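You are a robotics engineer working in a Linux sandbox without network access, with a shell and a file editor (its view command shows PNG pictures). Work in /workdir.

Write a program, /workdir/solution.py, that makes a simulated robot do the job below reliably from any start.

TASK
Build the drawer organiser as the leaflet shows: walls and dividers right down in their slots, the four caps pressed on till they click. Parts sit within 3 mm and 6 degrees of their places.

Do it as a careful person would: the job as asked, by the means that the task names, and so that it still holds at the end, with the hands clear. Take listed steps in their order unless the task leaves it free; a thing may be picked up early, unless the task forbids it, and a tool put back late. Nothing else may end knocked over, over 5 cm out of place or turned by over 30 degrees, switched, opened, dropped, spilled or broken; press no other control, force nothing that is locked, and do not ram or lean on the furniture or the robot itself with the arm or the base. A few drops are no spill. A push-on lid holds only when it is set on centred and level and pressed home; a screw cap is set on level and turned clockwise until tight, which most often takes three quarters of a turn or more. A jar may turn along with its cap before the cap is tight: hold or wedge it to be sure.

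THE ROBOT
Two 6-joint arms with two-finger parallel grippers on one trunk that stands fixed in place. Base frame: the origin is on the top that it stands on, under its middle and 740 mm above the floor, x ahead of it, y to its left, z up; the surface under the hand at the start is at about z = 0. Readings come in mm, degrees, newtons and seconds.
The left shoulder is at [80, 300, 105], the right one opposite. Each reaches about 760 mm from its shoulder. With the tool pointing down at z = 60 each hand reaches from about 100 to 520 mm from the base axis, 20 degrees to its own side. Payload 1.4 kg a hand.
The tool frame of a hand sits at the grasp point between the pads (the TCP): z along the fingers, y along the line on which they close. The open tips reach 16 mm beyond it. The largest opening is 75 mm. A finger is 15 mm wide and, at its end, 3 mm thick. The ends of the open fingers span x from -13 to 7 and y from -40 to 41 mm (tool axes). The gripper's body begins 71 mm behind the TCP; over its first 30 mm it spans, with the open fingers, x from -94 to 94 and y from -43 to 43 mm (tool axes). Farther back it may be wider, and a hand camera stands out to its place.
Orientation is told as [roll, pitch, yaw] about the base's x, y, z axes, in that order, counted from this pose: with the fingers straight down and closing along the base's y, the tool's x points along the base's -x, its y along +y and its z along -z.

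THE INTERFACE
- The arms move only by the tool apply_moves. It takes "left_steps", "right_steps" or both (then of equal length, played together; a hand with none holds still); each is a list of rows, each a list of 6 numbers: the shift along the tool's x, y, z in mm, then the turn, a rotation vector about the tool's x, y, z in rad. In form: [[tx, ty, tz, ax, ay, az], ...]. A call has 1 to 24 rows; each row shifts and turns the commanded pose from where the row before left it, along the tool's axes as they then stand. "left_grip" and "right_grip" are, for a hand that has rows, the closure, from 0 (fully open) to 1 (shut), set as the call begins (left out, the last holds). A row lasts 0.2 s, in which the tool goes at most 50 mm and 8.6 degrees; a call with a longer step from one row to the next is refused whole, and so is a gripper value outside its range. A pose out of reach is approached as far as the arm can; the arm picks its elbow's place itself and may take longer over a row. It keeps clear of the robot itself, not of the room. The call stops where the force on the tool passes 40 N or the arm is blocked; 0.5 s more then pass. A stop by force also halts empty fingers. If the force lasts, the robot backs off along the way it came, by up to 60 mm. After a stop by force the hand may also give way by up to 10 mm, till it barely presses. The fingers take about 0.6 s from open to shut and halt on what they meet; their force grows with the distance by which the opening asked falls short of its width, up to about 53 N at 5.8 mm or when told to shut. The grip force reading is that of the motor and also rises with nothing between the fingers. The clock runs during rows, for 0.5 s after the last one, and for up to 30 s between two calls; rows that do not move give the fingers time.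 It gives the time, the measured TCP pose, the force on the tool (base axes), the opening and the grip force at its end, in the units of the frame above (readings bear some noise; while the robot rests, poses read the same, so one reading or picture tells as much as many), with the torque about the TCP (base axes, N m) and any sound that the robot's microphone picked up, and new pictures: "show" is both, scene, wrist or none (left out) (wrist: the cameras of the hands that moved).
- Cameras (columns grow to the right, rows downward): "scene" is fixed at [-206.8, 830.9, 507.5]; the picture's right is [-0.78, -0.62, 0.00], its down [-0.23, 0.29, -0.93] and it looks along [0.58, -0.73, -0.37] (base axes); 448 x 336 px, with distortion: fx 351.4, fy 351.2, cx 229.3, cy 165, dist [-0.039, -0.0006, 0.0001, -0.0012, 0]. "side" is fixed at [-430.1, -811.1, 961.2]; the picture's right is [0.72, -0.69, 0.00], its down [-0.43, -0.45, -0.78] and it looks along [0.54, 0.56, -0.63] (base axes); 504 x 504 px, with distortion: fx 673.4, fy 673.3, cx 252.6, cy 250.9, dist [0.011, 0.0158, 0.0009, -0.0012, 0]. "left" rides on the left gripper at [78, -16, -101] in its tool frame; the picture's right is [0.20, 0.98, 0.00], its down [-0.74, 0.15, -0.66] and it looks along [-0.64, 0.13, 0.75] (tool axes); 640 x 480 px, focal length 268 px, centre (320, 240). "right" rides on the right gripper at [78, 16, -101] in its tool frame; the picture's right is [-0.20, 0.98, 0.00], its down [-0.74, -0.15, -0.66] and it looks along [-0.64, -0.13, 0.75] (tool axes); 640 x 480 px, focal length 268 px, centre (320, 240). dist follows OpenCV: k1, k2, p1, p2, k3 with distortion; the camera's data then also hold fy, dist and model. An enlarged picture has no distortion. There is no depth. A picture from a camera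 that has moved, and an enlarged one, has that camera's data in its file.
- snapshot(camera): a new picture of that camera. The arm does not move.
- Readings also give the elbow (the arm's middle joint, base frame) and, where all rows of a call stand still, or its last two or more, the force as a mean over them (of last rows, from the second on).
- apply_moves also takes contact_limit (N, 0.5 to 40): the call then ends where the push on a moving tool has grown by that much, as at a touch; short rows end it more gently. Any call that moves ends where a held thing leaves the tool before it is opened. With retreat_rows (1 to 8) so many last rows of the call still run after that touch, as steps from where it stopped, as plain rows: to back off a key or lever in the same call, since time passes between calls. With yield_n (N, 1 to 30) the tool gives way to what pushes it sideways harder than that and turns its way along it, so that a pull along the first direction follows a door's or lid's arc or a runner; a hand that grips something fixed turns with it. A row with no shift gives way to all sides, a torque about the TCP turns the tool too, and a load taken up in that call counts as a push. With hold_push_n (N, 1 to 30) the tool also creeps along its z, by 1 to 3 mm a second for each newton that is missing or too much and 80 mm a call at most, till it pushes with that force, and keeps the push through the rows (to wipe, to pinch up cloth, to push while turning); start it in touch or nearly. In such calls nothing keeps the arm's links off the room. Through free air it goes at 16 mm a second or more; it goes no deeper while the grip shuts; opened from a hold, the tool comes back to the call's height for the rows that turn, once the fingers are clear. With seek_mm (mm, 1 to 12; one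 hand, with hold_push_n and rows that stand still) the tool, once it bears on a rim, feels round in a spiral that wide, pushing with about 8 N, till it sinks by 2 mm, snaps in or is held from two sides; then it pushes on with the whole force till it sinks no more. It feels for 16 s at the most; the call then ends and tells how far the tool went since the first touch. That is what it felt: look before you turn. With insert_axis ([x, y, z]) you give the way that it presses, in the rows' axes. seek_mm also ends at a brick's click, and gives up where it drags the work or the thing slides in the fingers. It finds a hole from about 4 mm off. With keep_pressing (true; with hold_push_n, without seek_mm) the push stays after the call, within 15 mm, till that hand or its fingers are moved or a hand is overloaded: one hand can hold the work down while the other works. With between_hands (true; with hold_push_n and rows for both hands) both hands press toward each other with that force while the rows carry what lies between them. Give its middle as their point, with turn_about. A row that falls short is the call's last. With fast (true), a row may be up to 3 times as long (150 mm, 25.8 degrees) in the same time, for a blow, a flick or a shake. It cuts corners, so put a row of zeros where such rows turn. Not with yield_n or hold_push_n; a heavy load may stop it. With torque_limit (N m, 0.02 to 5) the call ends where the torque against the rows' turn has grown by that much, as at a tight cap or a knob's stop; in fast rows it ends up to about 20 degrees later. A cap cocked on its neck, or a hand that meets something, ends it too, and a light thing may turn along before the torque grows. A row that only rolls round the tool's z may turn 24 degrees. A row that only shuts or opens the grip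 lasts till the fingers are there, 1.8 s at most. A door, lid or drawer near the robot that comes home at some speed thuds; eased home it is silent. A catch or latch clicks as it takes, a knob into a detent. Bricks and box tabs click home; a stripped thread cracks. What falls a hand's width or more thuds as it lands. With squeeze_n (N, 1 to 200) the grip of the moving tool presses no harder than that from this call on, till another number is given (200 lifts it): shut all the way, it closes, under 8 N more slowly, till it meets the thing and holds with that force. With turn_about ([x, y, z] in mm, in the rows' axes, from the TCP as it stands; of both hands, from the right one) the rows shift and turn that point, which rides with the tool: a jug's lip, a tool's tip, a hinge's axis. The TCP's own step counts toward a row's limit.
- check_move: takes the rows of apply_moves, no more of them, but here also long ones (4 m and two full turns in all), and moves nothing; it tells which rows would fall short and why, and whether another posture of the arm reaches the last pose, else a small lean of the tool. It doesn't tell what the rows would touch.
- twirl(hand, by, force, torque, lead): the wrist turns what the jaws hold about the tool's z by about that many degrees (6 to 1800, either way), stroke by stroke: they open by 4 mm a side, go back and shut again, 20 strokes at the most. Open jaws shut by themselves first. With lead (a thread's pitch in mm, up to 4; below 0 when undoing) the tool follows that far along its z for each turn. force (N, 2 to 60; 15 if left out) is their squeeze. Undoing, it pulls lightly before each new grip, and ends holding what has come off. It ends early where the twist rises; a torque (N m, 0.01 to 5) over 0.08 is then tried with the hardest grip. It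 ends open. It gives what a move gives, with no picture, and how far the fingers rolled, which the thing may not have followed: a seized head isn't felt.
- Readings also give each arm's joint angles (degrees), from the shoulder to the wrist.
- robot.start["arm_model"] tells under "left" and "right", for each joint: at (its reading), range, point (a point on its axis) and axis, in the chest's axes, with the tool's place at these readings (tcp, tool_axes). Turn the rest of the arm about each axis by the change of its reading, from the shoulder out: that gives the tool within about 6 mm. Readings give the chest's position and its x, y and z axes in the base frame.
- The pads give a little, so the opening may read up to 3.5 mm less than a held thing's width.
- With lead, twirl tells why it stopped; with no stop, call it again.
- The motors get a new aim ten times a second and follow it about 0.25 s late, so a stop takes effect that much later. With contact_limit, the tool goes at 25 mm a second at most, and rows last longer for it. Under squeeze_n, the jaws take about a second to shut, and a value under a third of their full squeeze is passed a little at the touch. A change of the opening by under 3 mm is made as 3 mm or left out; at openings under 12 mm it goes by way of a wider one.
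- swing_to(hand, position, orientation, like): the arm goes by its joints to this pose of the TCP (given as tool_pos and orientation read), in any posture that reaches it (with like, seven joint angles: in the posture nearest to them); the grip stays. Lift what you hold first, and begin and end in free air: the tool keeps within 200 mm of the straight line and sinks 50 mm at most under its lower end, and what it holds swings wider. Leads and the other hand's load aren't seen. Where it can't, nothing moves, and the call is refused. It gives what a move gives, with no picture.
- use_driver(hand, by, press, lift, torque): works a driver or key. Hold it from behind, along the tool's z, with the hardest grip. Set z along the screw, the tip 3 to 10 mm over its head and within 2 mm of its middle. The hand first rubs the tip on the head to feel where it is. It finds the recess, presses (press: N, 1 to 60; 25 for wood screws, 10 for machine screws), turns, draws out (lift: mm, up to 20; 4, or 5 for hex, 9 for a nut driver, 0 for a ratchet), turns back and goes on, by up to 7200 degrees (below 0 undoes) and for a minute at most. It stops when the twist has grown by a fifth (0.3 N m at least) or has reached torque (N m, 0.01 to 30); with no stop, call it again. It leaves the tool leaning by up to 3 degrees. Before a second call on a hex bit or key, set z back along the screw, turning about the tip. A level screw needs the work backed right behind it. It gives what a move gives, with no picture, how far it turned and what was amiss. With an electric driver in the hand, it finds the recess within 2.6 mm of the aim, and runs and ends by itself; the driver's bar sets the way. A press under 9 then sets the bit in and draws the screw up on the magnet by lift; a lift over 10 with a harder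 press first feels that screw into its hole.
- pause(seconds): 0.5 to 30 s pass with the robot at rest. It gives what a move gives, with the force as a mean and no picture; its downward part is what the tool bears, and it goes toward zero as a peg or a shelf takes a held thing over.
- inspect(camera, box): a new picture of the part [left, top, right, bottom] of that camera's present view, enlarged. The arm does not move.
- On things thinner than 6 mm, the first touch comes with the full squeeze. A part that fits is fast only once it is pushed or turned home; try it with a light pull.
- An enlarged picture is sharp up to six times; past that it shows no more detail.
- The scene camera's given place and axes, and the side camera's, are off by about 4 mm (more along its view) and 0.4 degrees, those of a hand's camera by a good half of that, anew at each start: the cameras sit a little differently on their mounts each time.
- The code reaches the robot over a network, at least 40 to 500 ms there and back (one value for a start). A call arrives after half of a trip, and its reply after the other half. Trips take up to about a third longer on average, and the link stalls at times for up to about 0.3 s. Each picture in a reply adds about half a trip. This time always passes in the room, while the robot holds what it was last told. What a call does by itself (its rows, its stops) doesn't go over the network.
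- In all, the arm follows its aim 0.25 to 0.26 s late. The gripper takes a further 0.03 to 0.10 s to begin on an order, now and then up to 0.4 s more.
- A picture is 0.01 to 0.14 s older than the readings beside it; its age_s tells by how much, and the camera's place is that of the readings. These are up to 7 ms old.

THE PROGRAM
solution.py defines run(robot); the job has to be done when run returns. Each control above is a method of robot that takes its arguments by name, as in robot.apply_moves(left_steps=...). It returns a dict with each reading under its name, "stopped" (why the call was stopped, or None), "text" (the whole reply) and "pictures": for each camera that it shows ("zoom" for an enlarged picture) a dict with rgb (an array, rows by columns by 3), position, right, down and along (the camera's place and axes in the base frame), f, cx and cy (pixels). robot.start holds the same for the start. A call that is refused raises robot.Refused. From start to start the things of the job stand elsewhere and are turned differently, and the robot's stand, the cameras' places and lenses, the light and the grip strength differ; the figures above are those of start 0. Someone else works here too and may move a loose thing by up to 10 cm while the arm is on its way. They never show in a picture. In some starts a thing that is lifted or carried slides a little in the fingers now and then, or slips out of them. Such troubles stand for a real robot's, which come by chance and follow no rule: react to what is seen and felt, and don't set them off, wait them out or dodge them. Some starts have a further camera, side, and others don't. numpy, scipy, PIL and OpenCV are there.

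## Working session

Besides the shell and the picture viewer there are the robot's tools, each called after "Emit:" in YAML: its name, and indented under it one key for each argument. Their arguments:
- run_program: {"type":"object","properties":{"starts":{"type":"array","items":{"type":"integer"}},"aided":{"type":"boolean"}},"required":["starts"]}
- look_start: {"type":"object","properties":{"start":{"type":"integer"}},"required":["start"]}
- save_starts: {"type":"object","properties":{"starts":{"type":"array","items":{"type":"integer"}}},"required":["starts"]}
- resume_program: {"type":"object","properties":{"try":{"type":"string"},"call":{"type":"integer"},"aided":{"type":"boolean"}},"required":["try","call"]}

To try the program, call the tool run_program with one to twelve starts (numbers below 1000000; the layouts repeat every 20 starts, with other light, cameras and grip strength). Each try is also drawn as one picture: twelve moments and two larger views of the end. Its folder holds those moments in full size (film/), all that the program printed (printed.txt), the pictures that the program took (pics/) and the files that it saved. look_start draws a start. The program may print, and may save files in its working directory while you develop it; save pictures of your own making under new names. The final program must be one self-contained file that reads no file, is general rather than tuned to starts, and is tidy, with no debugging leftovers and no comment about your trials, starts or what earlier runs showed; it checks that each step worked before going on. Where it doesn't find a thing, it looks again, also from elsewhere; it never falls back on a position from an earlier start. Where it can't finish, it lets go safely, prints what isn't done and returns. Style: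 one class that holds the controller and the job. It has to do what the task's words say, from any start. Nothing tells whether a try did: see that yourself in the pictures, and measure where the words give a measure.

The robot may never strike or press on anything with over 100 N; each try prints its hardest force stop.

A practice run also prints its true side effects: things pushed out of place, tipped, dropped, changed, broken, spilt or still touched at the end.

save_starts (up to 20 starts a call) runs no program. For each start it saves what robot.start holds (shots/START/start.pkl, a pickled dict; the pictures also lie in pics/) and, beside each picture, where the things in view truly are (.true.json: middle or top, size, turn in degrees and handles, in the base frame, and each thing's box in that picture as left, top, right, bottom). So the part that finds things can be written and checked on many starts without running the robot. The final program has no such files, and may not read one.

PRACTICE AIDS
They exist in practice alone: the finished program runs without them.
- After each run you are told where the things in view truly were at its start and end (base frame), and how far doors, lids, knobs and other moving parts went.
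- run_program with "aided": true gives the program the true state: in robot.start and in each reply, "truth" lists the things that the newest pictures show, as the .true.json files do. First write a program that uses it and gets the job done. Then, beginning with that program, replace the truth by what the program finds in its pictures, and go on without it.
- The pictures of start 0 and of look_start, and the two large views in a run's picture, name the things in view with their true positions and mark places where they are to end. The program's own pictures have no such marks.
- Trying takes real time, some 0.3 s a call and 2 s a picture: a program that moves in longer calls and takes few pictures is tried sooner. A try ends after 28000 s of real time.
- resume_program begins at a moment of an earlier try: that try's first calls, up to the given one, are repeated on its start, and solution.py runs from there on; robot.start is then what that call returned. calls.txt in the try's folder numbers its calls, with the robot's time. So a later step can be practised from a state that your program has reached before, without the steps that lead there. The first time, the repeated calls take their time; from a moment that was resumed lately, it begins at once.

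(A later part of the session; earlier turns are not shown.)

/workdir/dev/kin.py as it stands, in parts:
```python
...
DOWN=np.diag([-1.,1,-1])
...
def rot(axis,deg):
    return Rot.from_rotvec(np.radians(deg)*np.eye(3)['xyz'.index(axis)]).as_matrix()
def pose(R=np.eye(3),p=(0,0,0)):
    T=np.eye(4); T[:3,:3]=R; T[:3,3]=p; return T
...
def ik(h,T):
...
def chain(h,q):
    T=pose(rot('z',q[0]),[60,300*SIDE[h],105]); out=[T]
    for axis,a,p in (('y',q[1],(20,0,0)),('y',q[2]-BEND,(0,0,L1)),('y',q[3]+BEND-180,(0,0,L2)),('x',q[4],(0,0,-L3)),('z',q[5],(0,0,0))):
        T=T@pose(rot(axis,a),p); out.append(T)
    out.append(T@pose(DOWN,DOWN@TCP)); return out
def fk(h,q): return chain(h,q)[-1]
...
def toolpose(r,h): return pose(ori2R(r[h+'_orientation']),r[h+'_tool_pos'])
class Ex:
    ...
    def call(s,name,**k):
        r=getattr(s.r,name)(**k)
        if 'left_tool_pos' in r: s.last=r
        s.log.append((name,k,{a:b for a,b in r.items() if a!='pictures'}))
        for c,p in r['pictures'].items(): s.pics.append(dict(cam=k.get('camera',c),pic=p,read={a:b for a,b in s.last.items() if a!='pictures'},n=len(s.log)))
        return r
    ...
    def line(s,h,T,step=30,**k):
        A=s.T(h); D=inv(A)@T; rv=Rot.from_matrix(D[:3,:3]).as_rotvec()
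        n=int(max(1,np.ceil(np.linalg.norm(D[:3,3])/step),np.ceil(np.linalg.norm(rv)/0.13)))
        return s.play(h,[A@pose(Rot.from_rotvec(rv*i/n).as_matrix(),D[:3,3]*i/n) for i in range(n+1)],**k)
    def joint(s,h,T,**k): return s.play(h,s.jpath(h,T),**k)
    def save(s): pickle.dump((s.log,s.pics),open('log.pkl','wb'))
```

```bash
cd /workdir; cat solution.py | sed -n '68,200p'; cat dev/mont.py dev/summ.py dev/cal4.py; ls runs/007_start20 runs/007_start20/pics; cat shots/0/pics/*left*.true.json | head -c 2500
```

```text
def zoom(e,cam,c,P):
    C=(np.array(P)-c['position'])@np.array([c['right'],c['down'],c['along']]).T; u=C[:,:2]/C[:,2:]*c['f']+[c['cx'],c['cy']]
    lo=np.maximum(u.min(0),0); hi=np.minimum(u.max(0),[640,480]); m=(lo+hi)/2; hw=min(320,max(54,(hi-lo)[0]/2,(hi-lo)[1]/1.5)); hh=hw*.75
    m=np.clip(m,[hw,hh],[640-hw,480-hh])
    return e.call('inspect',camera=cam,box=[int(m[0]-hw),int(m[1]-hh),int(m[0]+hw),int(m[1]+hh)])
def run(robot):
    e=Ex(robot); tr=robot.start['truth']; d=[t for t in tr if t['name']=='long divider'][0]['centre']
    zone=[[d[0]+x,d[1]+y,20] for x in(0,260) for y in(-270,170)]
    Q=[[10,-8,85,75,-28,105],[-20,3,78,70,-30,102],[-42,10,76,78,-20,105],[-45,-15,110,78,0,0],[-70,0,75,76,42,-102],[-28,-10,82,80,33,-95],[30,-25,105,70,0,0]]
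    for h,s in SIDE.items():
        for i,q in enumerate(Q):
            e.joint(h,fk(h,np.array(q)*[s,1,1,1,s,s]))
            if i<6:
                c=e.call('apply_moves',**{h+'_steps':[[0]*6]},show='wrist')['pictures'][h]
                if h=='left' and i in(0,1,5): zoom(e,h,c,zone)
    e.save()
import sys,cv2,numpy as np
def mont(files,out,cols,size=None):
    ims=[cv2.imread(f) for f in files]
    if size is None: size=(max(i.shape[1] for i in ims if i is not None),max(i.shape[0] for i in ims if i is not None))
    o=[]
    for f,i in zip(files,ims):
        c=np.zeros((size[1],size[0],3),np.uint8)
        if i is not None:
            k=min(size[0]/i.shape[1],size[1]/i.shape[0]); i=cv2.resize(i,None,fx=k,fy=k,interpolation=cv2.INTER_AREA if k<1 else cv2.INTER_CUBIC)
            c[:i.shape[0],:i.shape[1]]=i[:size[1],:size[0]]
        cv2.putText(c,f[-28:],(3,12),0,0.4,(0,255,255),1)
        o.append(c)
    while len(o)%cols:o.append(np.zeros_like(o[0]))
    cv2.imwrite(out,np.vstack([np.hstack(o[i:i+cols]) for i in range(0,len(o),cols)]))
if __name__=='__main__':
    mont(sys.argv[3:],sys.argv[1],int(sys.argv[2]))
import json,pickle
for s in range(20):
    t=json.load(open(f'shots/{s}/pics/000_scene.true.json'))
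    st=pickle.load(open(f'shots/{s}/start.pkl','rb'))
    print('---',s,list(st['pictures'].keys()), st['left_tool_pos'],st['right_tool_pos'],st['chest position'], st['pictures']['scene']['position'],st['pictures']['scene']['rgb'].shape, st['pictures']['scene']['f'])
    for th in t['things']:
        print('   ',th['name'],th['centre'],th['size'],th['yaw'],th['tilt'],th['foot_top_z'])
from vis import *
np.set_printoptions(precision=2,suppress=True,linewidth=190)
OBS=pickle.load(open('cal3.pkl','rb'))
AX=[2,1,1,1,0,2]; RAD=np.pi/180
def frame_twists(F,c):
    R=F[:3,:3]; return np.block([[R,np.cross(R.T,c-F[:3,3]).T*RAD],[0*R,R*RAD]])
def feats(h,q,c,Tc,dq):
    F=chain(h,q); W=[frame_twists(f,c) for f in F[:6]]; S=np.array([W[j][:,3+AX[j]] for j in range(6)]).T
    ax=S[3:].T/RAD; pt=[f[:3,3] for f in F]
    masses=[(1,move(F[1],np.array([0,0,150.])),1.3),(2,move(F[2],np.array([0,0,130.])),1.0),(3,move(F[3],np.array([0,0,-50.])),.45),(4,move(F[4],np.array([0,0,0.])),.4),(5,move(F[6],np.array([-35,0,-100.])),.8)]
    M=[sum(np.cross(p-pt[j],[0,0,-9.81*m])/1000 for k,p,m in masses if k>=j) for j in range(6)]
    tau=np.array([ax[j]@M[j] for j in range(6)]); C=frame_twists(Tc,c); B=frame_twists(pose(p=[60,300*SIDE[h],0]),c)
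    return dict(off=S,camt=C[:,:3],camr=C[:,3:],baset=B[:,:3],baser=B[:,3:5],k=S*tau,b=S*np.tanh(tau/.05),d=S*np.sign(dq),g=S*(q-[0,30,80,60,0,0])/57,
      lt=np.hstack([w[:,:3] for w in W[:5]]),lr=np.hstack([w[:,3:] for w in W[:5]]),len=np.c_[W[1][:,2],W[2][:,2],W[3][:,2]],
      flex=np.array([W[j][:,3:]@F[j][:3,:3].T@M[j] for j in range(6)]).T,e=np.c_[S*np.sin(q*RAD),S*np.cos(q*RAD)])
DATA={}
for s in OBS:
    DATA[s]=[];prev=np.zeros(6)
    for o in OBS[s]:
        h=o['h']; q=ik(h,toolpose(o['read'],h))[0]; dq=q-prev; prev=q; T0=o['T0']; c=T0[:3,3]
        v=View(dict(rgb=np.zeros((4,4,3)),f=268,cx=320,cy=240),o['T']); uv,n,J=v.linear(o['P'],o['P']*0+1,o['T'][:3,3]); A=-np.einsum('ni,nij->nj',o['n'],J)
        r=((o['e']-uv)*o['n']).sum(1)+.09*o['sg']; H=A.T@(A*o['w'][:,None]); dx=np.linalg.solve(H,A.T@(o['w']*r))
        y=np.r_[o['T'][:3,3]-c,Rot.from_matrix(o['T'][:3,:3]@T0[:3,:3].T).as_rotvec()]+dx
        DATA[s].append((h,feats(h,q,c,T0,dq),y,np.linalg.inv(H)*.6**2,c))
def run(pri,show=False,noise=.05):
    tot=0;E=[]
    for s in DATA:
        rows=[];ys=[];ld=0;raw=[]
        for h,f,y,C,c in DATA[s]:
            if s==13 and np.abs(y[:3]).max()>20: continue
            A=np.hstack([f[k]*v for k,v in pri.items()]); n=A.shape[1]
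            pl=np.c_[np.eye(6)[:,:2],np.r_[np.cross([0,0,1],c-[380,0,0]),0,0,1]*RAD]*.3
            A=np.hstack([A*(h=='left'),A*(h=='right'),pl]); C=C+f['off']@f['off'].T*noise**2+np.diag([.1]*3+[.02*RAD]*3)**2
            W=np.linalg.inv(np.linalg.cholesky(C)); rows.append(W@A); ys.append(W@y); ld+=np.linalg.slogdet(C)[1]; raw.append((A,y))
        A=np.vstack(rows);y=np.concatenate(ys); H=A.T@A+np.eye(A.shape[1]); x=np.linalg.solve(H,A.T@y)
        tot+=((y-A@x)**2).sum()+x@x+np.linalg.slogdet(H)[1]+ld; E+=[b-a@x for a,b in raw]
        if show:
            for hi in (0,1):
                i=hi*n; print(s,hi,end=' ')
                for k,v in pri.items(): m=f[k].shape[1]; print(k,x[i:i+m]*v if m<7 else '',end=' '); i+=m
                print()
    E=np.array(E); E[:,3:]/=RAD
    return tot,np.sqrt((E**2).mean(0))
base=dict(off=2,camt=2,camr=.3)
print(run(base))
cand=dict(baset=2,baser=.4,k=.3,b=.3,d=.1,g=.3,lt=.5,lr=.2,len=1.5,flex=.1,e=.3)
for it in range(7):
    sc={k:run({**base,k:v}) for k,v in cand.items() if k not in base}; k=min(sc,key=lambda k:sc[k][0]); base[k]=cand[k]; print(k,sc[k])
for nz in (.02,.05,.1,.15,.2): print(nz,run(base,noise=nz))
run(base,True,.1)
runs/007_start20:
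calls.txt
film
film.png
log.pkl
pics
printed.txt
solution.py

runs/007_start20/pics:
000_left.json
000_left.png
000_right.json
000_right.png
000_scene.json
000_scene.png
000_side.json
000_side.png
002_left.json
002_left.png
003_zoom.json
003_zoom.png
006_left.json
006_left.png
007_zoom.json
007_zoom.png
009_left.json
009_left.png
012_left.json
012_left.png
015_left.json
015_left.png
017_left.json
017_left.png
018_zoom.json
018_zoom.png
022_right.json
022_right.png
025_right.json
025_right.png
027_right.json
027_right.png
030_right.json
030_right.png
033_right.json
033_right.png
035_right.json
035_right.png
{"time_s": 0.0, "things": [{"name": "organiser bottom", "centre": [310.0, -68.0, 6.0], "size": [270.0, 200.0, 12.0], "yaw": -1.0, "tilt": 0, "foot_top_z": [0.0, 12.0]}, {"name": "corner post", "centre": [377.0, 328.0, 41.0], "size": [24.0, 24.0, 64.0], "yaw": -166.0, "tilt": 0, "foot_top_z": [9.0, 73.0], "box": [355, 120, 414, 193]}, {"name": "corner post", "centre": [435.0, 96.0, 32.0], "size": [24.0, 24.0, 64.0], "yaw": 102.0, "tilt": 0, "foot_top_z": [0.0, 64.0], "box": [0, 157, 88, 223]}, {"name": "corner post", "centre": [405.0, 224.0, 41.0], "size": [24.0, 24.0, 64.0], "yaw": -90.0, "tilt": 0, "foot_top_z": [10.0, 73.0], "box": [167, 142, 241, 215]}, {"name": "corner post", "centre": [375.0, 130.0, 41.0], "size": [24.0, 24.0, 64.0], "yaw": -27.0, "tilt": 0, "foot_top_z": [9.0, 73.0], "box": [0, 64, 95, 147]}, {"name": "long organiser wall", "centre": [248.0, 255.0, 37.0], "size": [233.0, 6.0, 55.0], "yaw": -90.0, "tilt": 0, "foot_top_z": [9.0, 64.0]}, {"name": "short organiser wall", "centre": [353.0, -248.0, 37.0], "size": [163.0, 6.0, 55.0], "yaw": -11.0, "tilt": 0, "foot_top_z": [9.0, 64.0]}, {"name": "long organiser wall", "centre": [294.0, 255.0, 37.0], "size":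 [233.0, 6.0, 55.0], "yaw": -90.0, "tilt": 0, "foot_top_z": [9.0, 64.0]}, {"name": "short organiser wall", "centre": [344.0, -295.0, 37.0], "size": [163.0, 6.0, 55.0], "yaw": -11.0, "tilt": 0, "foot_top_z": [9.0, 64.0]}, {"name": "long divider", "centre": [340.0, 255.0, 37.0], "size": [252.0, 6.0, 55.0], "yaw": -90.0, "tilt": 0, "foot_top_z": [9.0, 64.0], "box": [0, 15, 514, 110]}, {"name": "cross divider", "centre": [335.0, -342.0, 37.0], "size": [182.0, 6.0, 55.0], "yaw": -11.0, "tilt": 0, "foot_top_z": [9.0, 64.0]}, {"name": "cross divider", "centre": [326.0, -389.0, 37.0], "size": [182.0, 6.0, 55.0], "yaw": -11.0, "tilt": 0, "foot_top_z": [9.0, 64.0]}, {"name": "cross divider", "centre": [317.0, -436.0, 37.0], "size": [182.0, 6.0, 55.0], "yaw": -11.0, "tilt": 0, "foot_top_z": [9.0, 64.0]}, {"name": "post cap", "centre": [438.0, 359.0, 18.0], "size": [24.0, 24.0, 17.0], "yaw": 39.0, "tilt": 0, "foot_top_z": [9.0, 26.0], "box": [373, 204, 412, 241]}, {"name": "post cap", "centre": [470.0, 286.0, 19.0], "size": [24.0, 24.0, 17.0], "yaw": -90.0, "tilt": 0, "foot_top_z": [10.0, 27.0], "box": [285, 230, 315, 260]}, {"name": "post cap", "centre": [470.0, 224.0, 19.0], "size": [24.0, 24.0, 17.0], "yaw": -90.0, "tilt": 0, "foot_top_z": [10.0, 27.0], "box": [238, 231, 243, 252]}]}
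```

View /workdir/start0/pics/000_side.png

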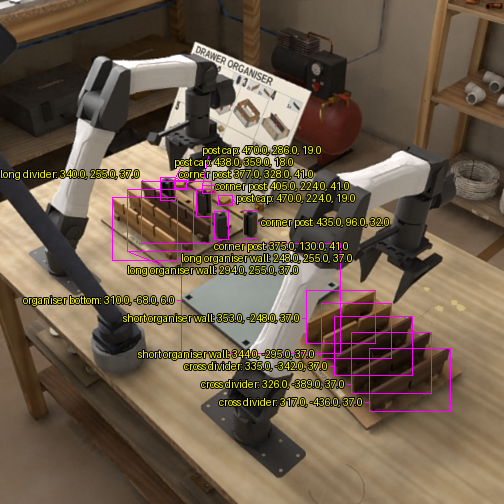

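```bash
cd /workdir; python3 dev/mont.py dev/m.png 3 runs/007_start20/pics/0{02,06,09,12,15,17}_left.png runs/007_start20/pics/0{03,07,18}_zoom.png; python3 dev/mont.py dev/m2.png 3 runs/007_start20/pics/0{22,25,27,30,33,35}_right.png
```

```text
(no output)
```

View /workdir/dev/m.png

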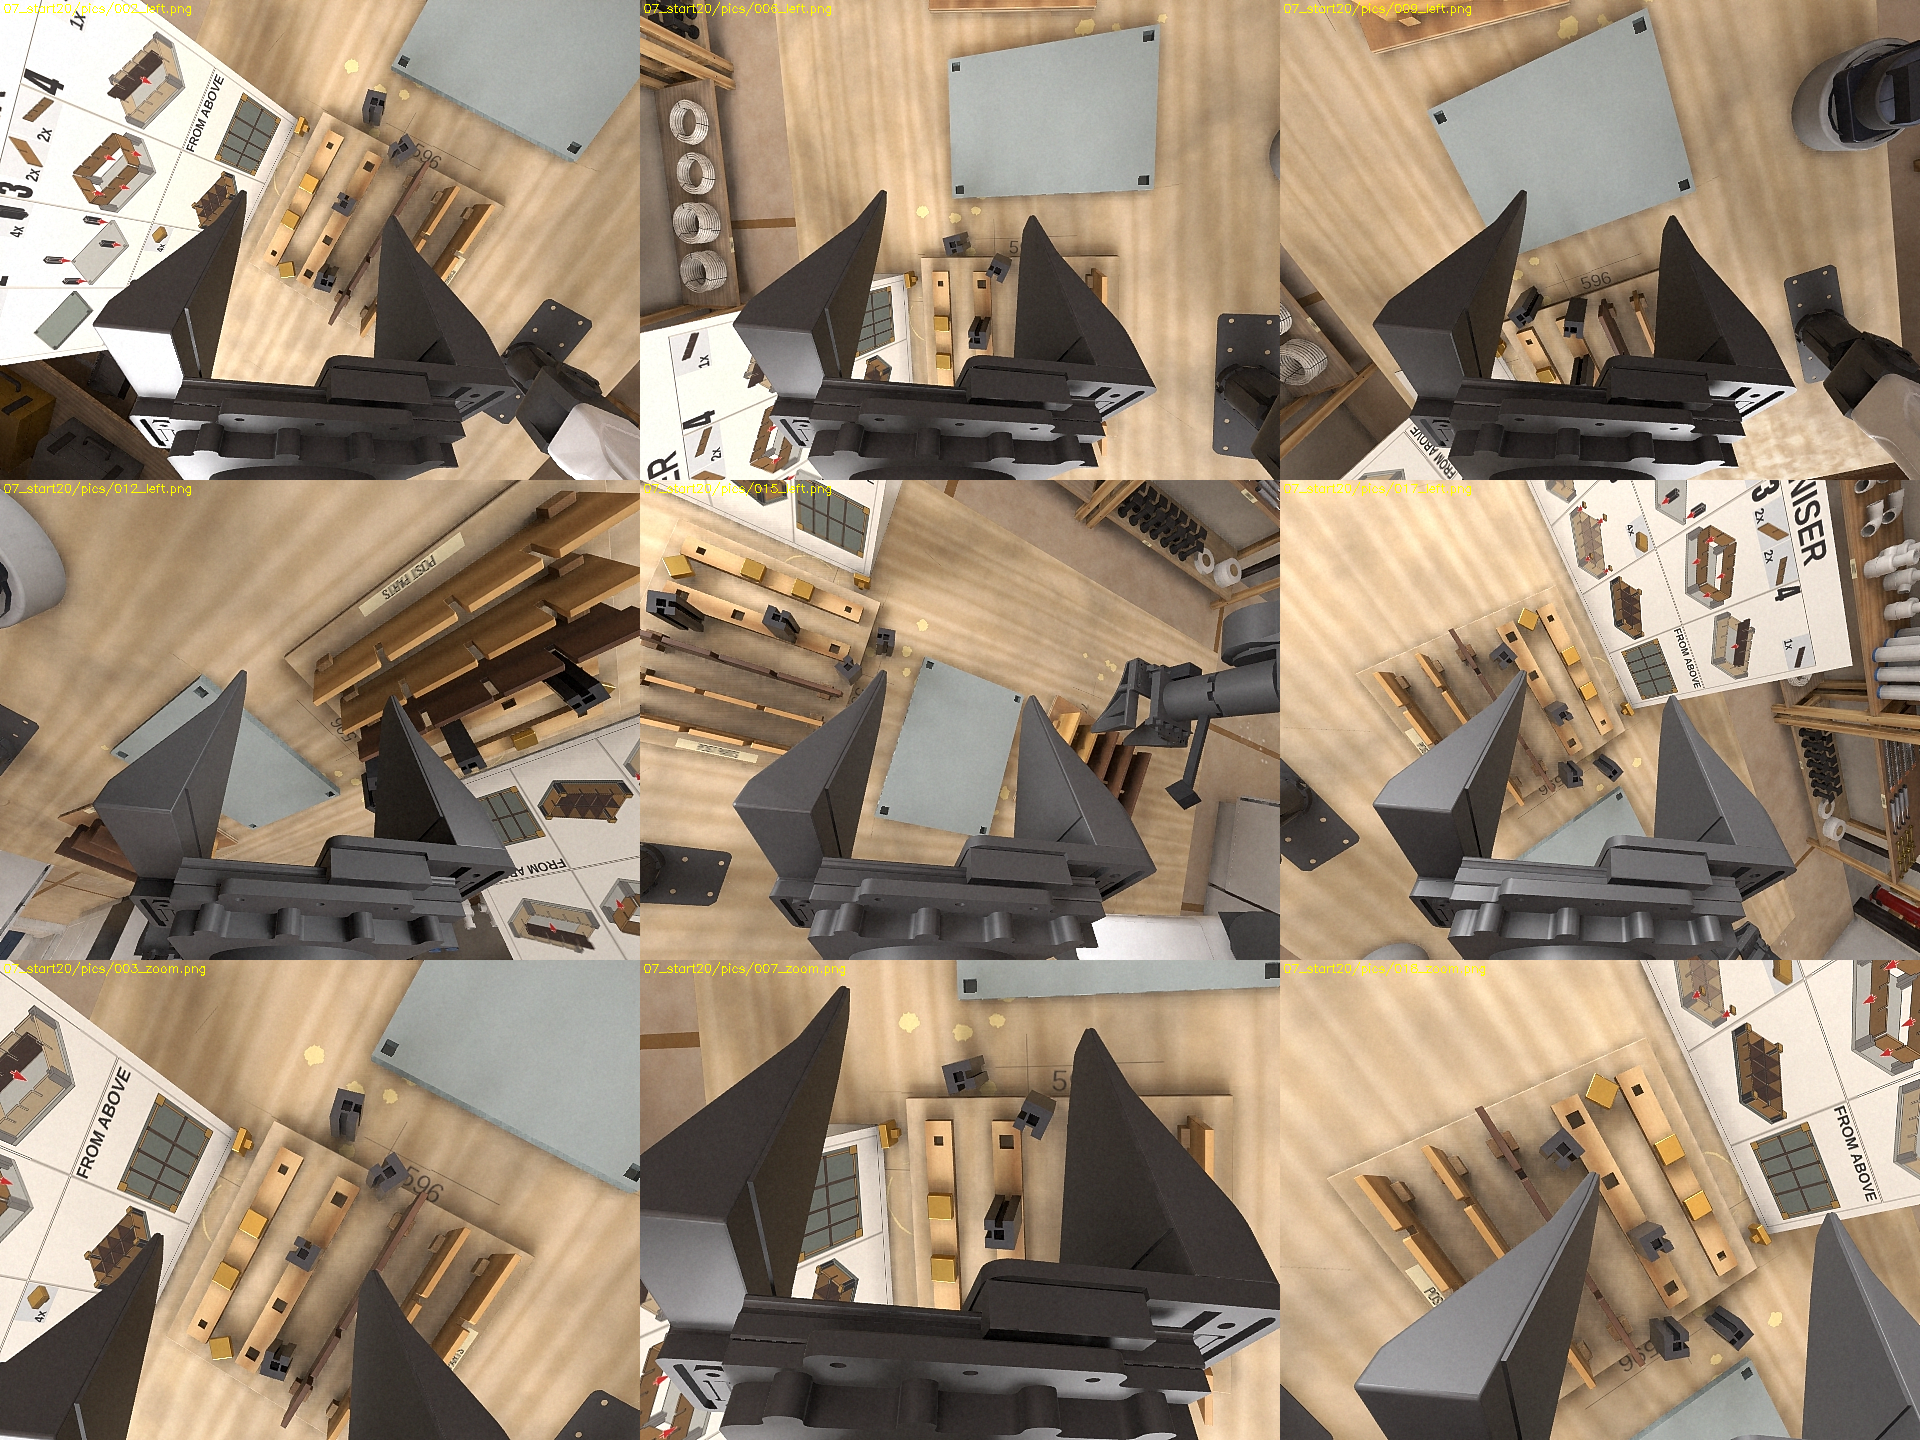

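View /workdir/dev/m2.png

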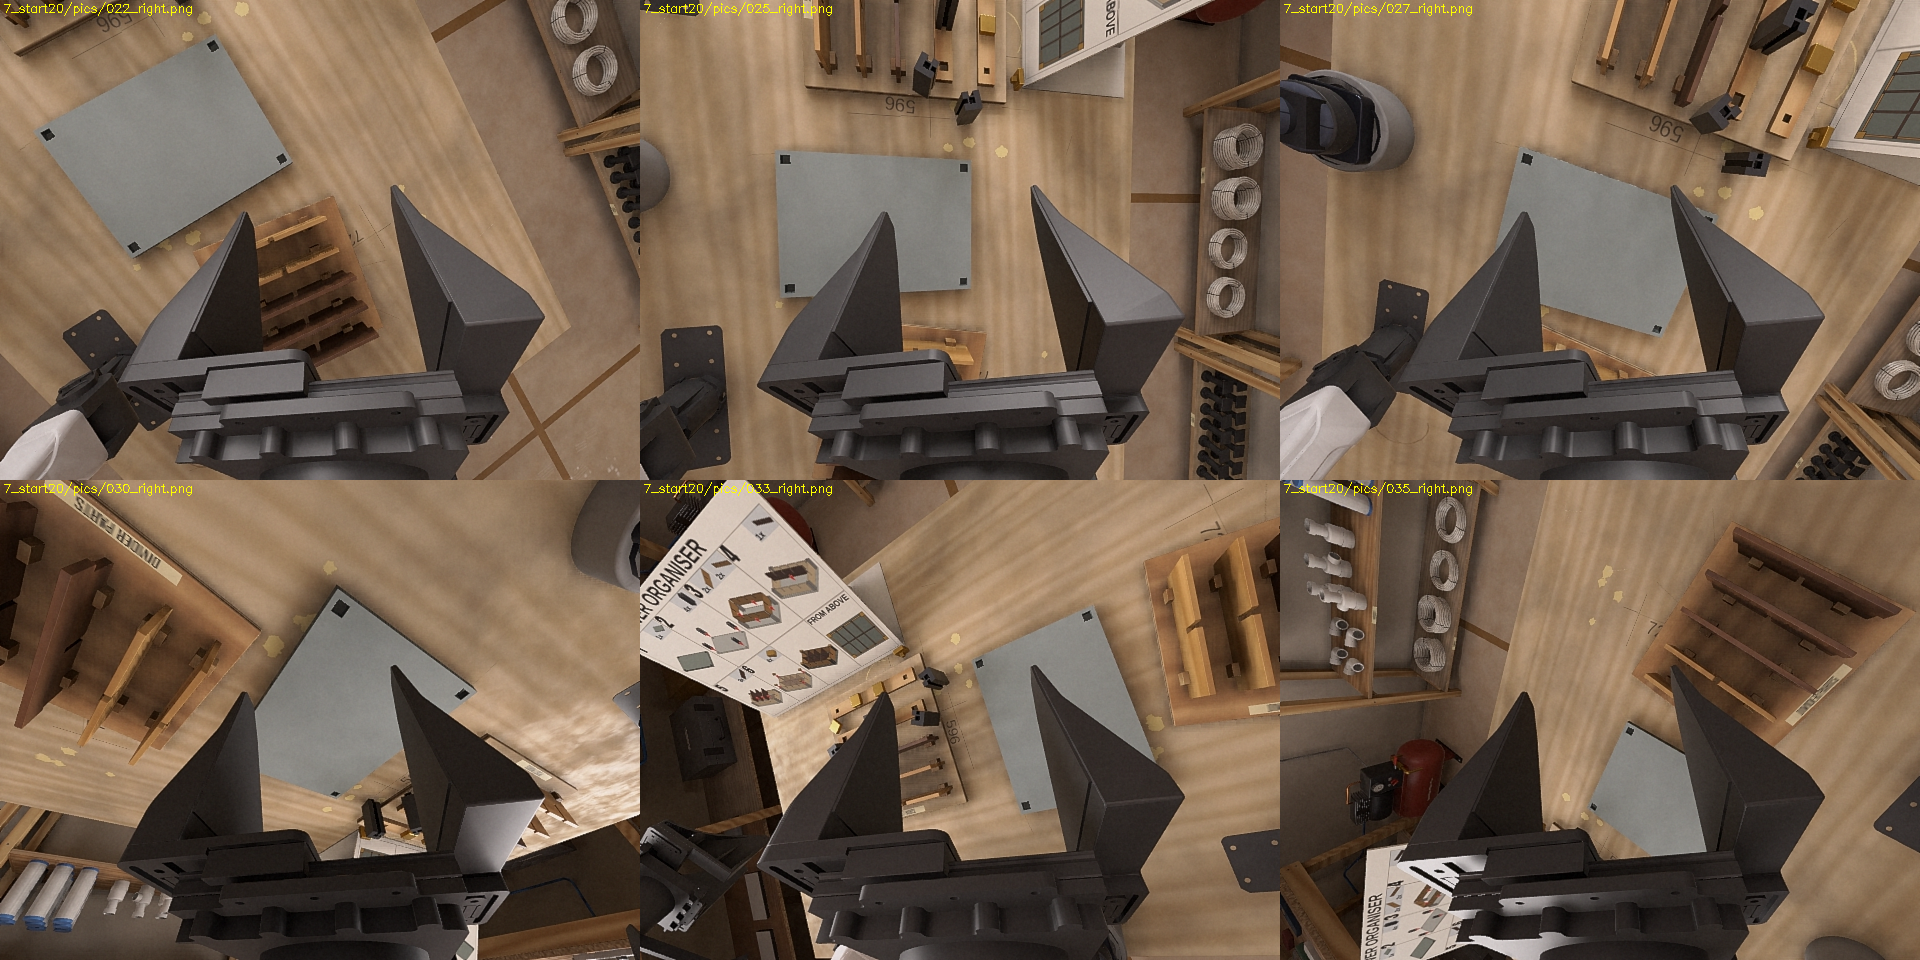

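```bash
cd /workdir; cat > dev/t.py <<'E'
import pickle,glob,cv2,numpy as np
ims=[]
for s in range(20,40):
    log,pics=pickle.load(open(glob.glob(f'runs/00[78]_start{s}/log.pkl')[0],'rb'))
    i=pics[0]['pic']['rgb'][:400,60:560,::-1].copy(); cv2.putText(i,str(s%20),(3,20),0,.7,(0,0,255),2); ims.append(cv2.resize(i,(400,320),interpolation=cv2.INTER_AREA))
cv2.imwrite('dev/m.png',np.vstack([np.hstack(ims[i:i+5]) for i in range(0,20,5)]))
E
python3 dev/t.py
```

```text
(no output)
```

View /workdir/dev/m.png

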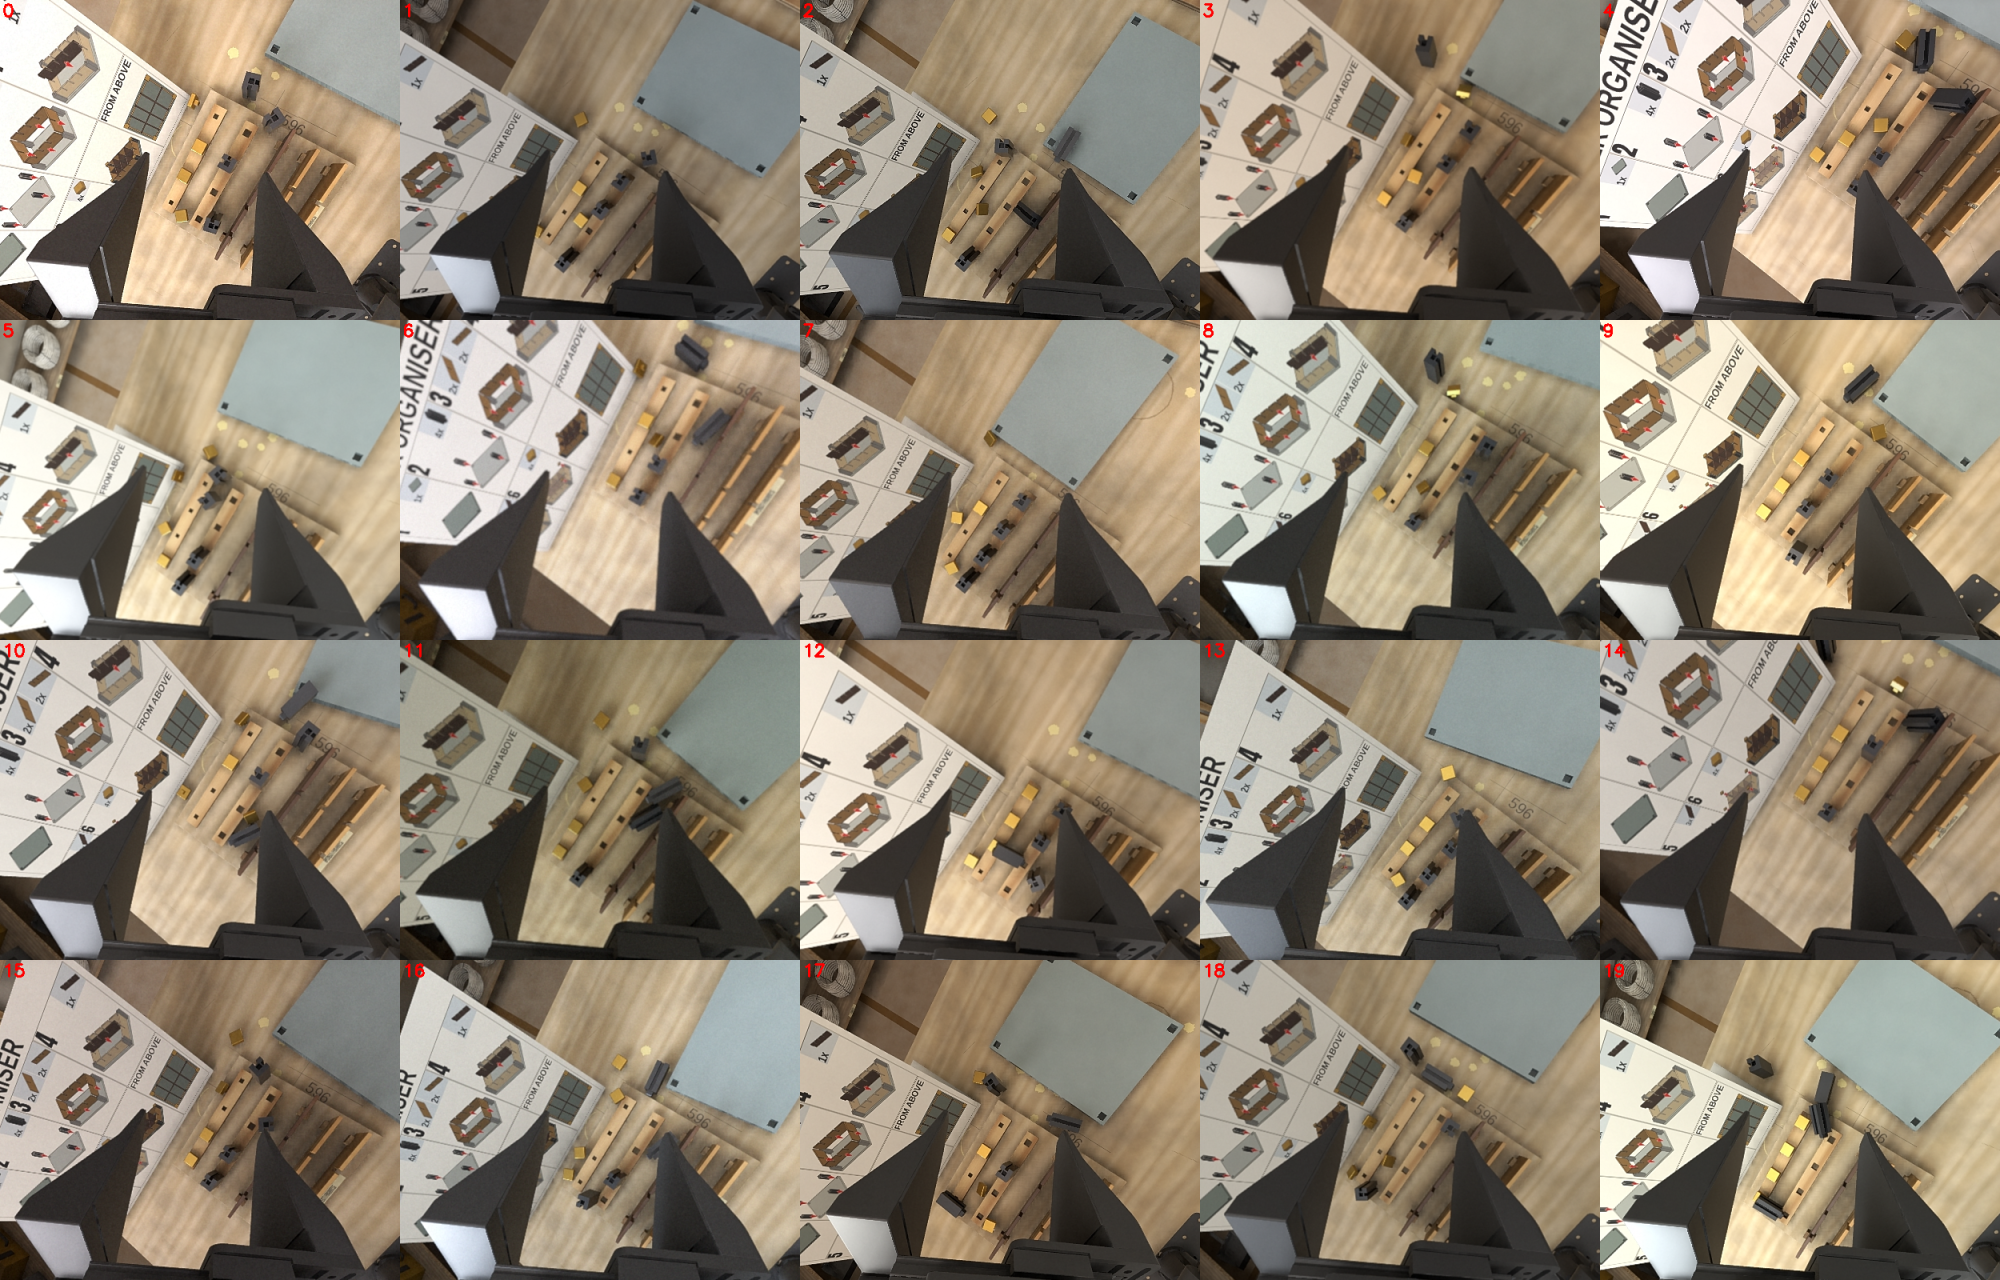

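```bash
cd /workdir; cat dev/kin.py - > solution.py <<'E'
def run(robot):
    np.set_printoptions(precision=2,suppress=True,linewidth=190)
    e=Ex(robot); h='left'; pl=robot.start['truth'][0]; c=np.array(pl['centre'])
    def err(T):
        A=e.T(h); return np.r_[A[:3,3]-T[:3,3],np.degrees(Rot.from_matrix(A[:3,:3]@T[:3,:3].T).as_rotvec())]
    def step(d,r=(0,0,0),n=1,**k):
        R=e.T(h)[:3,:3]; return e.call('apply_moves',left_steps=[[*map(float,R.T@d),*map(float,R.T@np.radians(r))]]*n,**k)
    e.joint(h,fk(h,[0,-10,90,75,0,0]),left_grip=1)
    rng=np.random.default_rng(0)
    for i in range(4):
        T=pose(rot('z',rng.uniform(-80,30))@rot('y',-rng.uniform(5,25))@DOWN,[c[0]-40+rng.uniform(-30,30),c[1]+60+rng.uniform(-30,30),100])
        e.joint(h,pose(p=[0,0,15])@T); e.line(h,T); print('target',i,ik(h,T)[1])
        for k in range(7):
            print(err(T),e.last['left_force']); e.line(h,T)
    T=pose(rot('y',-15)@DOWN,[c[0]-40,c[1]+40,50]); e.joint(h,T); e.line(h,T)
    for ax in range(6):
        T0=e.T(h); o=[]
        for s in [1]*6+[-1]*8:
            v=np.eye(6)[ax]*s*(.5 if ax<3 else .25); step(v[:3],v[3:]); o.append(err(T0)[ax])
        print('axis',ax,np.array(o))
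    T0=e.T(h)
    for i in range(17):
        step([0,0,-2.5]); print('down',(i+1)*2.5,err(T0),e.last['left_force'],e.last['stopped'])
        if e.last['left_force'][2]>22 or e.last['stopped']: break
    for i in range(8):
        r=step([-4,0,0],show='wrist' if i==7 else 'none'); print('drag',(i+1)*4,err(T0),e.last['left_force'],e.last['stopped'])
    step([0,0,20],n=3)
    e.save()
E
```

```text
(no output)
```

Emit:
run_program:
  starts: [7]
  aided: true

```text
start 7: the program ran to its end; ended at 147 s after 149 calls; force stops 0; side effects: none; picture: runs/009_start7/film.png
truly, at the start (base frame, mm): organiser bottom middle [440.0, 56.0, 6.0], turned 89.0 degrees; corner post middle [405.0, 448.0, 41.0], turned -90.0 degrees; corner post middle [405.0, 386.0, 41.0], turned -90.0 degrees; corner post middle [405.0, 324.0, 41.0], turned -90.0 degrees; corner post middle [405.0, 262.0, 41.0], turned -90.0 degrees; long organiser wall middle [248.0, 355.0, 37.0], turned -90.0 degrees; short organiser wall middle [333.0, -158.0, 37.0], turned 12.0 degrees; long organiser wall middle [294.0, 355.0, 37.0], turned -90.0 degrees; short organiser wall middle [343.0, -205.0, 37.0], turned 12.0 degrees; long divider middle [340.0, 355.0, 37.0], turned -90.0 degrees; cross divider middle [352.0, -252.0, 37.0], turned 12.0 degrees; cross divider middle [362.0, -299.0, 37.0], turned 12.0 degrees; cross divider middle [372.0, -346.0, 37.0], turned 12.0 degrees; post cap middle [451.0, 465.0, 18.0], turned 60.0 degrees; post cap middle [500.0, 370.0, 18.0], turned -62.0 degrees; post cap middle [470.0, 324.0, 19.0], turned -90.0 degrees
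truly, at the end (base frame, mm): organiser bottom middle [440.0, 56.0, 6.0], turned 89.0 degrees; corner post middle [405.0, 448.0, 41.0], turned -90.0 degrees; corner post middle [405.0, 386.0, 41.0], turned -90.0 degrees; corner post middle [405.0, 324.0, 41.0], turned -90.0 degrees; corner post middle [405.0, 262.0, 41.0], turned -90.0 degrees; long organiser wall middle [248.0, 355.0, 37.0], turned -90.0 degrees; short organiser wall middle [333.0, -158.0, 37.0], turned 12.0 degrees; long organiser wall middle [294.0, 355.0, 37.0], turned -90.0 degrees; short organiser wall middle [343.0, -205.0, 37.0], turned 12.0 degrees; long divider middle [340.0, 355.0, 37.0], turned -90.0 degrees; cross divider middle [352.0, -252.0, 37.0], turned 12.0 degrees; cross divider middle [362.0, -299.0, 37.0], turned 12.0 degrees; cross divider middle [372.0, -346.0, 37.0], turned 12.0 degrees; post cap middle [451.0, 465.0, 18.0], turned 60.0 degrees; post cap middle [500.0, 370.0, 18.0], turned -62.0 degrees; post cap middle [470.0, 324.0, 19.0], turned -90.0 degrees
04 -0.02] [0.8, -0.1, 0.2]
[ 0.42 -0.54 -0.4  -0.09 -0.05 -0.02] [0.1, 0.0, 0.7]
[ 0.82 -0.54  2.7   0.08 -0.32  0.29] [-1.5, 0.5, -1.0]
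[-0.18 -0.04  0.6   0.13 -0.1   0.3 ] [1.7, -0.6, 0.0]
axis 0 [0.  0.1 0.2 0.3 1.2 1.3 1.4 1.4 1.2 1.2 0.9 0.9 0.6 0. ]
axis 1 [1.1 1.1 1.4 1.4 1.4 2.6 1.6 2.1 1.9 1.9 1.8 0.9 0.8 0.8]
axis 2 [0.2 1.2 1.3 1.3 1.9 2.1 2.1 2.1 2.1 2.1 2.  2.1 2.  1.9]
axis 3 [0.   0.48 0.48 0.87 0.87 1.16 1.16 1.06 1.16 1.06 0.68 0.68 0.29 0.39]
axis 4 [ 0.2   0.2   0.3   0.3   0.3   0.7   0.8   0.9   0.6   0.7   0.5   0.01  0.01 -0.3 ]
axis 5 [ 0.43  0.3   0.73  0.73  1.    1.35  1.43  1.33  1.05  0.78  0.58  0.31  0.21 -0.09]
down 2.5 [ 0.8  -1.1  -0.2  -0.1  -0.2  -0.03] [0.4, -0.6, 0.0] None
down 5.0 [ 0.7  -1.   -1.7  -0.1  -0.3  -0.03] [1.3, -0.2, 0.1] None
down 7.5 [ 1.1  -1.1  -3.9  -0.2  -0.4   0.05] [0.7, 0.2, 0.7] None
down 10.0 [ 0.6  -1.4  -5.8  -0.2  -0.5  -0.05] [-2.0, 2.1, 0.3] None
down 12.5 [ 0.8  -0.9  -7.4  -0.29 -0.6   0.02] [-0.4, -0.4, 0.7] None
down 15.0 [  0.9   -0.8  -10.1   -0.29  -0.6    0.02] [-0.1, -0.8, 1.2] None
down 17.5 [  1.2   -1.1  -12.7   -0.29  -0.6    0.02] [0.9, -0.3, 0.3] None
down 20.0 [  0.8   -1.4  -14.6   -0.29  -0.6    0.02] [-0.1, -0.3, 0.5] None
down 22.5 [  1.4   -0.8  -16.6   -0.39  -0.8    0.09] [2.3, -1.8, 0.9] None
down 25.0 [  0.8   -1.4  -17.5   -0.39  -0.7   -0.01] [0.6, 0.1, 2.7] None
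down 27.5 [  1.    -1.2  -17.6   -0.39  -0.7   -0.01] [-0.1, 0.2, 4.2] None
down 30.0 [  0.6   -2.   -17.6   -0.39  -0.8   -0.11] [0.9, -1.4, 5.5] None
down 32.5 [  0.8   -1.5  -17.7   -0.39  -0.7   -0.11] [1.0, -0.3, 6.7] None
down 35.0 [  1.    -1.1  -18.1   -0.39  -0.7   -0.21] [-0.7, 0.0, 8.9] None
down 37.5 [  0.9   -1.1  -18.4   -0.49  -0.9   -0.14] [-0.9, -0.1, 11.1] None
down 40.0 [  1.3   -0.7  -18.5   -0.49  -0.9   -0.14] [-2.2, 1.9, 11.8] None
down 42.5 [  0.7   -1.4  -18.6   -0.59  -0.99  -0.17] [0.0, -0.3, 12.4] None
drag 4 [ -0.1   -2.   -18.3   -1.07  -1.89  -0.31] [-0.6, 0.1, 10.8] None
drag 8 [ -0.5   -2.1  -18.1   -1.17  -2.39  -0.25] [0.0, 1.4, 9.1] None
drag 12 [ -0.9   -2.3  -18.1   -1.17  -3.29  -0.26] [1.0, 0.7, 9.8] None
drag 16 [ -1.5   -2.7  -17.8   -1.17  -4.09  -0.06] [2.5, 0.7, 9.2] None
drag 20 [ -1.8   -2.7  -17.8   -1.36  -4.79  -0.03] [2.2, 0.3, 8.5] None
drag 24 [ -2.6   -2.9  -17.8   -1.25  -5.5    0.29] [2.3, 2.2, 8.1] None
drag 28 [ -3.    -3.   -17.6   -1.42  -6.3    0.52] [3.9, 1.3, 7.6] None
drag 32 [ -3.5   -3.4  -17.8   -1.5   -6.9    0.68] [3.9, 1.6, 7.4] None
```

```bash
cd /workdir; head -34 runs/009_start7/printed.txt; sed -n '20,24p' runs/009_start7/calls.txt | cut -c1-300; python3 -c "
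import pickle
log,p=pickle.load(open('runs/009_start7/log.pkl','rb'))
print(log[-3][2]['text'])"
```

```text
target 0 21.85671304916717
[ 1.34 -0.99  2.5  -0.13 -0.18 -0.08] [-0.3, -0.7, 0.0]
[ 0.44  0.01 -2.    0.02  0.09 -0.07] [1.6, -1.5, 1.0]
[ 0.24  0.21 -2.2   0.03  0.19 -0.07] [-0.3, -1.1, -1.1]
[ 0.44  0.41 -1.   -0.02 -0.1   0.23] [1.7, -1.4, 0.4]
[-0.16  0.41  0.5   0.02  0.09  0.23] [-0.9, 0.6, -0.8]
[ 0.14  0.01  0.9  -0.   -0.    0.23] [-1.0, -0.4, -0.1]
[ 0.04 -0.29  0.    0.16 -0.24 -0.13] [-0.1, 1.3, -1.2]
target 1 34.84530793693894
[ 0.5   0.23 -0.1   0.01 -0.04 -0.06] [-1.7, 1.6, -1.0]
[ 1.    1.33  0.4   0.02 -0.14  0.24] [1.3, -0.9, -0.5]
[ 0.4   0.53  0.1   0.01 -0.04  0.24] [-2.9, 2.2, -2.1]
[ 0.2   0.03  0.3   0.02 -0.14  0.24] [0.6, -1.0, -0.9]
[ 0.2   0.13  0.3   0.11 -0.13 -0.12] [-0.6, -0.1, -0.1]
[ 0.2   0.13  0.3   0.11 -0.13 -0.02] [0.3, 0.2, 0.0]
[-0.8   0.03  0.3  -0.03  0.15 -0.06] [-0.1, 0.4, -0.8]
target 2 38.466420882711915
[ 0.65  0.24  2.2  -0.05 -0.41  0.34] [1.3, -0.4, 2.0]
[ 0.15 -0.46  0.1  -0.12 -0.06 -0.34] [0.0, 0.5, 0.5]
[ 0.25 -0.16 -1.6   0.07  0.19 -0.2 ] [-0.4, 0.5, 0.0]
[-0.65 -0.46 -2.6   0.19  0.25 -0.26] [-3.3, 2.5, -1.7]
[-0.45  0.04 -1.9  -0.02  0.22  0.16] [1.3, -0.7, -0.5]
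[-0.35 -0.16 -1.4  -0.02  0.22  0.06] [-1.2, 0.8, -1.2]
[ 0.65  0.94  0.3  -0.03 -0.09  0.2 ] [3.7, -1.6, -0.4]
target 3 10.926455350125593
[-0.18 -0.54 -0.2  -0.09  0.36 -0.11] [0.5, -1.3, 2.3]
[-1.18  0.86 -2.7   0.08  0.51  0.1 ] [1.9, -0.3, -0.2]
[ 0.02  0.26 -0.5  -0.09 -0.05 -0.02] [3.7, -2.1, 1.2]
[ 0.02 -0.14 -0.9  -0.11  0.04 -0.02] [0.8, -0.1, 0.2]
[ 0.42 -0.54 -0.4  -0.09 -0.05 -0.02] [0.1, 0.0, 0.7]
[ 0.82 -0.54  2.7   0.08 -0.32  0.29] [-1.5, 0.5, -1.0]
[-0.18 -0.04  0.6   0.13 -0.1   0.3 ] [1.7, -0.6, 0.0]
axis 0 [0.  0.1 0.2 0.3 1.2 1.3 1.4 1.4 1.2 1.2 0.9 0.9 0.6 0. ]
axis 1 [1.1 1.1 1.4 1.4 1.4 2.6 1.6 2.1 1.9 1.9 1.8 0.9 0.8 0.8]
20 21.9 s apply_moves
21 23.0 s apply_moves
22 24.0 s apply_moves
23 24.9 s apply_moves
24 25.9 s apply_moves
time: 143.9
left_tool_pos: [395.2, 92.7, 30.4]
left_orientation: [-1.6, -21.9, 0.5]
left_force: [3.9, 1.3, 7.6]
left_moment: [0.01, 0.05, -0.04]
left_grip_width: 0.0
left_gripper_force: 40.5
left_joint angles: [32.8, 20.2, 0.0, 102.5, 37.9, 100.5, 31.2]
left_elbow: [153.1, 240.0, 353.1]
right_tool_pos: [398.9, -296.3, 116.6]
right_orientation: [0.3, 1.7, -0.3]
right_force: [0.1, 0.0, 0.3]
right_moment: [-0.01, -0.02, -0.01]
right_grip_width: 75.0
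right_gripper_force: 0.0
right_joint angles: [0.4, 26.5, 0.0, 74.0, 81.1, 89.7, 0.7]
right_elbow: [198.1, -299.1, 341.2]
left joints allow a turn about the tool's z of: [160.0, -80.0]
chest position: [-0.0, -0.1, 105.1]
chest axes: [[1.0, 0.0, 0.0001], [0.0, 1.0, 0.0], [-0.0001, 0.0, 1.0]]
```

```bash
cd /workdir/dev; export OMP_NUM_THREADS=1 OPENBLAS_NUM_THREADS=1; cat > t.py <<'E'
from kin import *
from scipy.optimize import least_squares
import matplotlib; matplotlib.use('Agg'); import matplotlib.pyplot as plt
np.set_printoptions(precision=2,suppress=True,linewidth=190)
log,p=pickle.load(open('../runs/009_start7/log.pkl','rb')); h='left'
st=pickle.load(open('../shots/7/start.pkl','rb')); T0=toolpose(st,h)
D=np.eye(4);Ds=[];Q=[];TAU=[];Q2=[]
for n,k,r in log:
    for row in k['left_steps']: D=D@pose(Rot.from_rotvec(row[3:]).as_matrix(),row[:3])
    Ds.append(D); T=toolpose(r,h); q=ik(h,T)[0]; Q.append(q); F=chain(h,q); Q2.append(r['left_joint angles'])
    TAU.append([F[j][:3,a]@(np.array(r['left_moment'])+np.cross(T[:3,3]-F[j][:3,3],r['left_force'])/1000) for j,a in enumerate([2,1,1,1,0,2])])
Ds=np.array(Ds);Q=np.array(Q);TAU=np.array(TAU)
def E(x): return ik(h,T0@pose(Rot.from_rotvec(x[3:]/57).as_matrix(),x[:3])@Ds)[0]-Q
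x=least_squares(lambda x:E(x)[:128].ravel(),np.zeros(6)).x; print(x); e=E(x); print(E(x*0)[:128].std(0),e[:128].std(0),e[:128].mean(0))
f,a=plt.subplots(6,2,figsize=(16,11),width_ratios=[4,1])
for j in range(6):
    a[j,0].plot(e[:130,j],'.-'); a[j,0].plot(np.clip(np.diff(Q[:130,j],prepend=0),-.7,.7),'r.'); a[j,0].grid(); a[j,1].plot(e[:-1,j],-TAU[:-1,j],'.'); print(j,np.polyfit(np.radians(e[125:-1,j]),-TAU[125:-1,j],1))
plt.tight_layout(); plt.savefig('m.png',dpi=90)
E
python3 t.py
```

```text
Traceback (most recent call last):
  File "/workdir/dev/t.py", line 3, in <module>
    import matplotlib; matplotlib.use('Agg'); import matplotlib.pyplot as plt
    ^^^^^^^^^^^^^^^^^
ModuleNotFoundError: No module named 'matplotlib'
```

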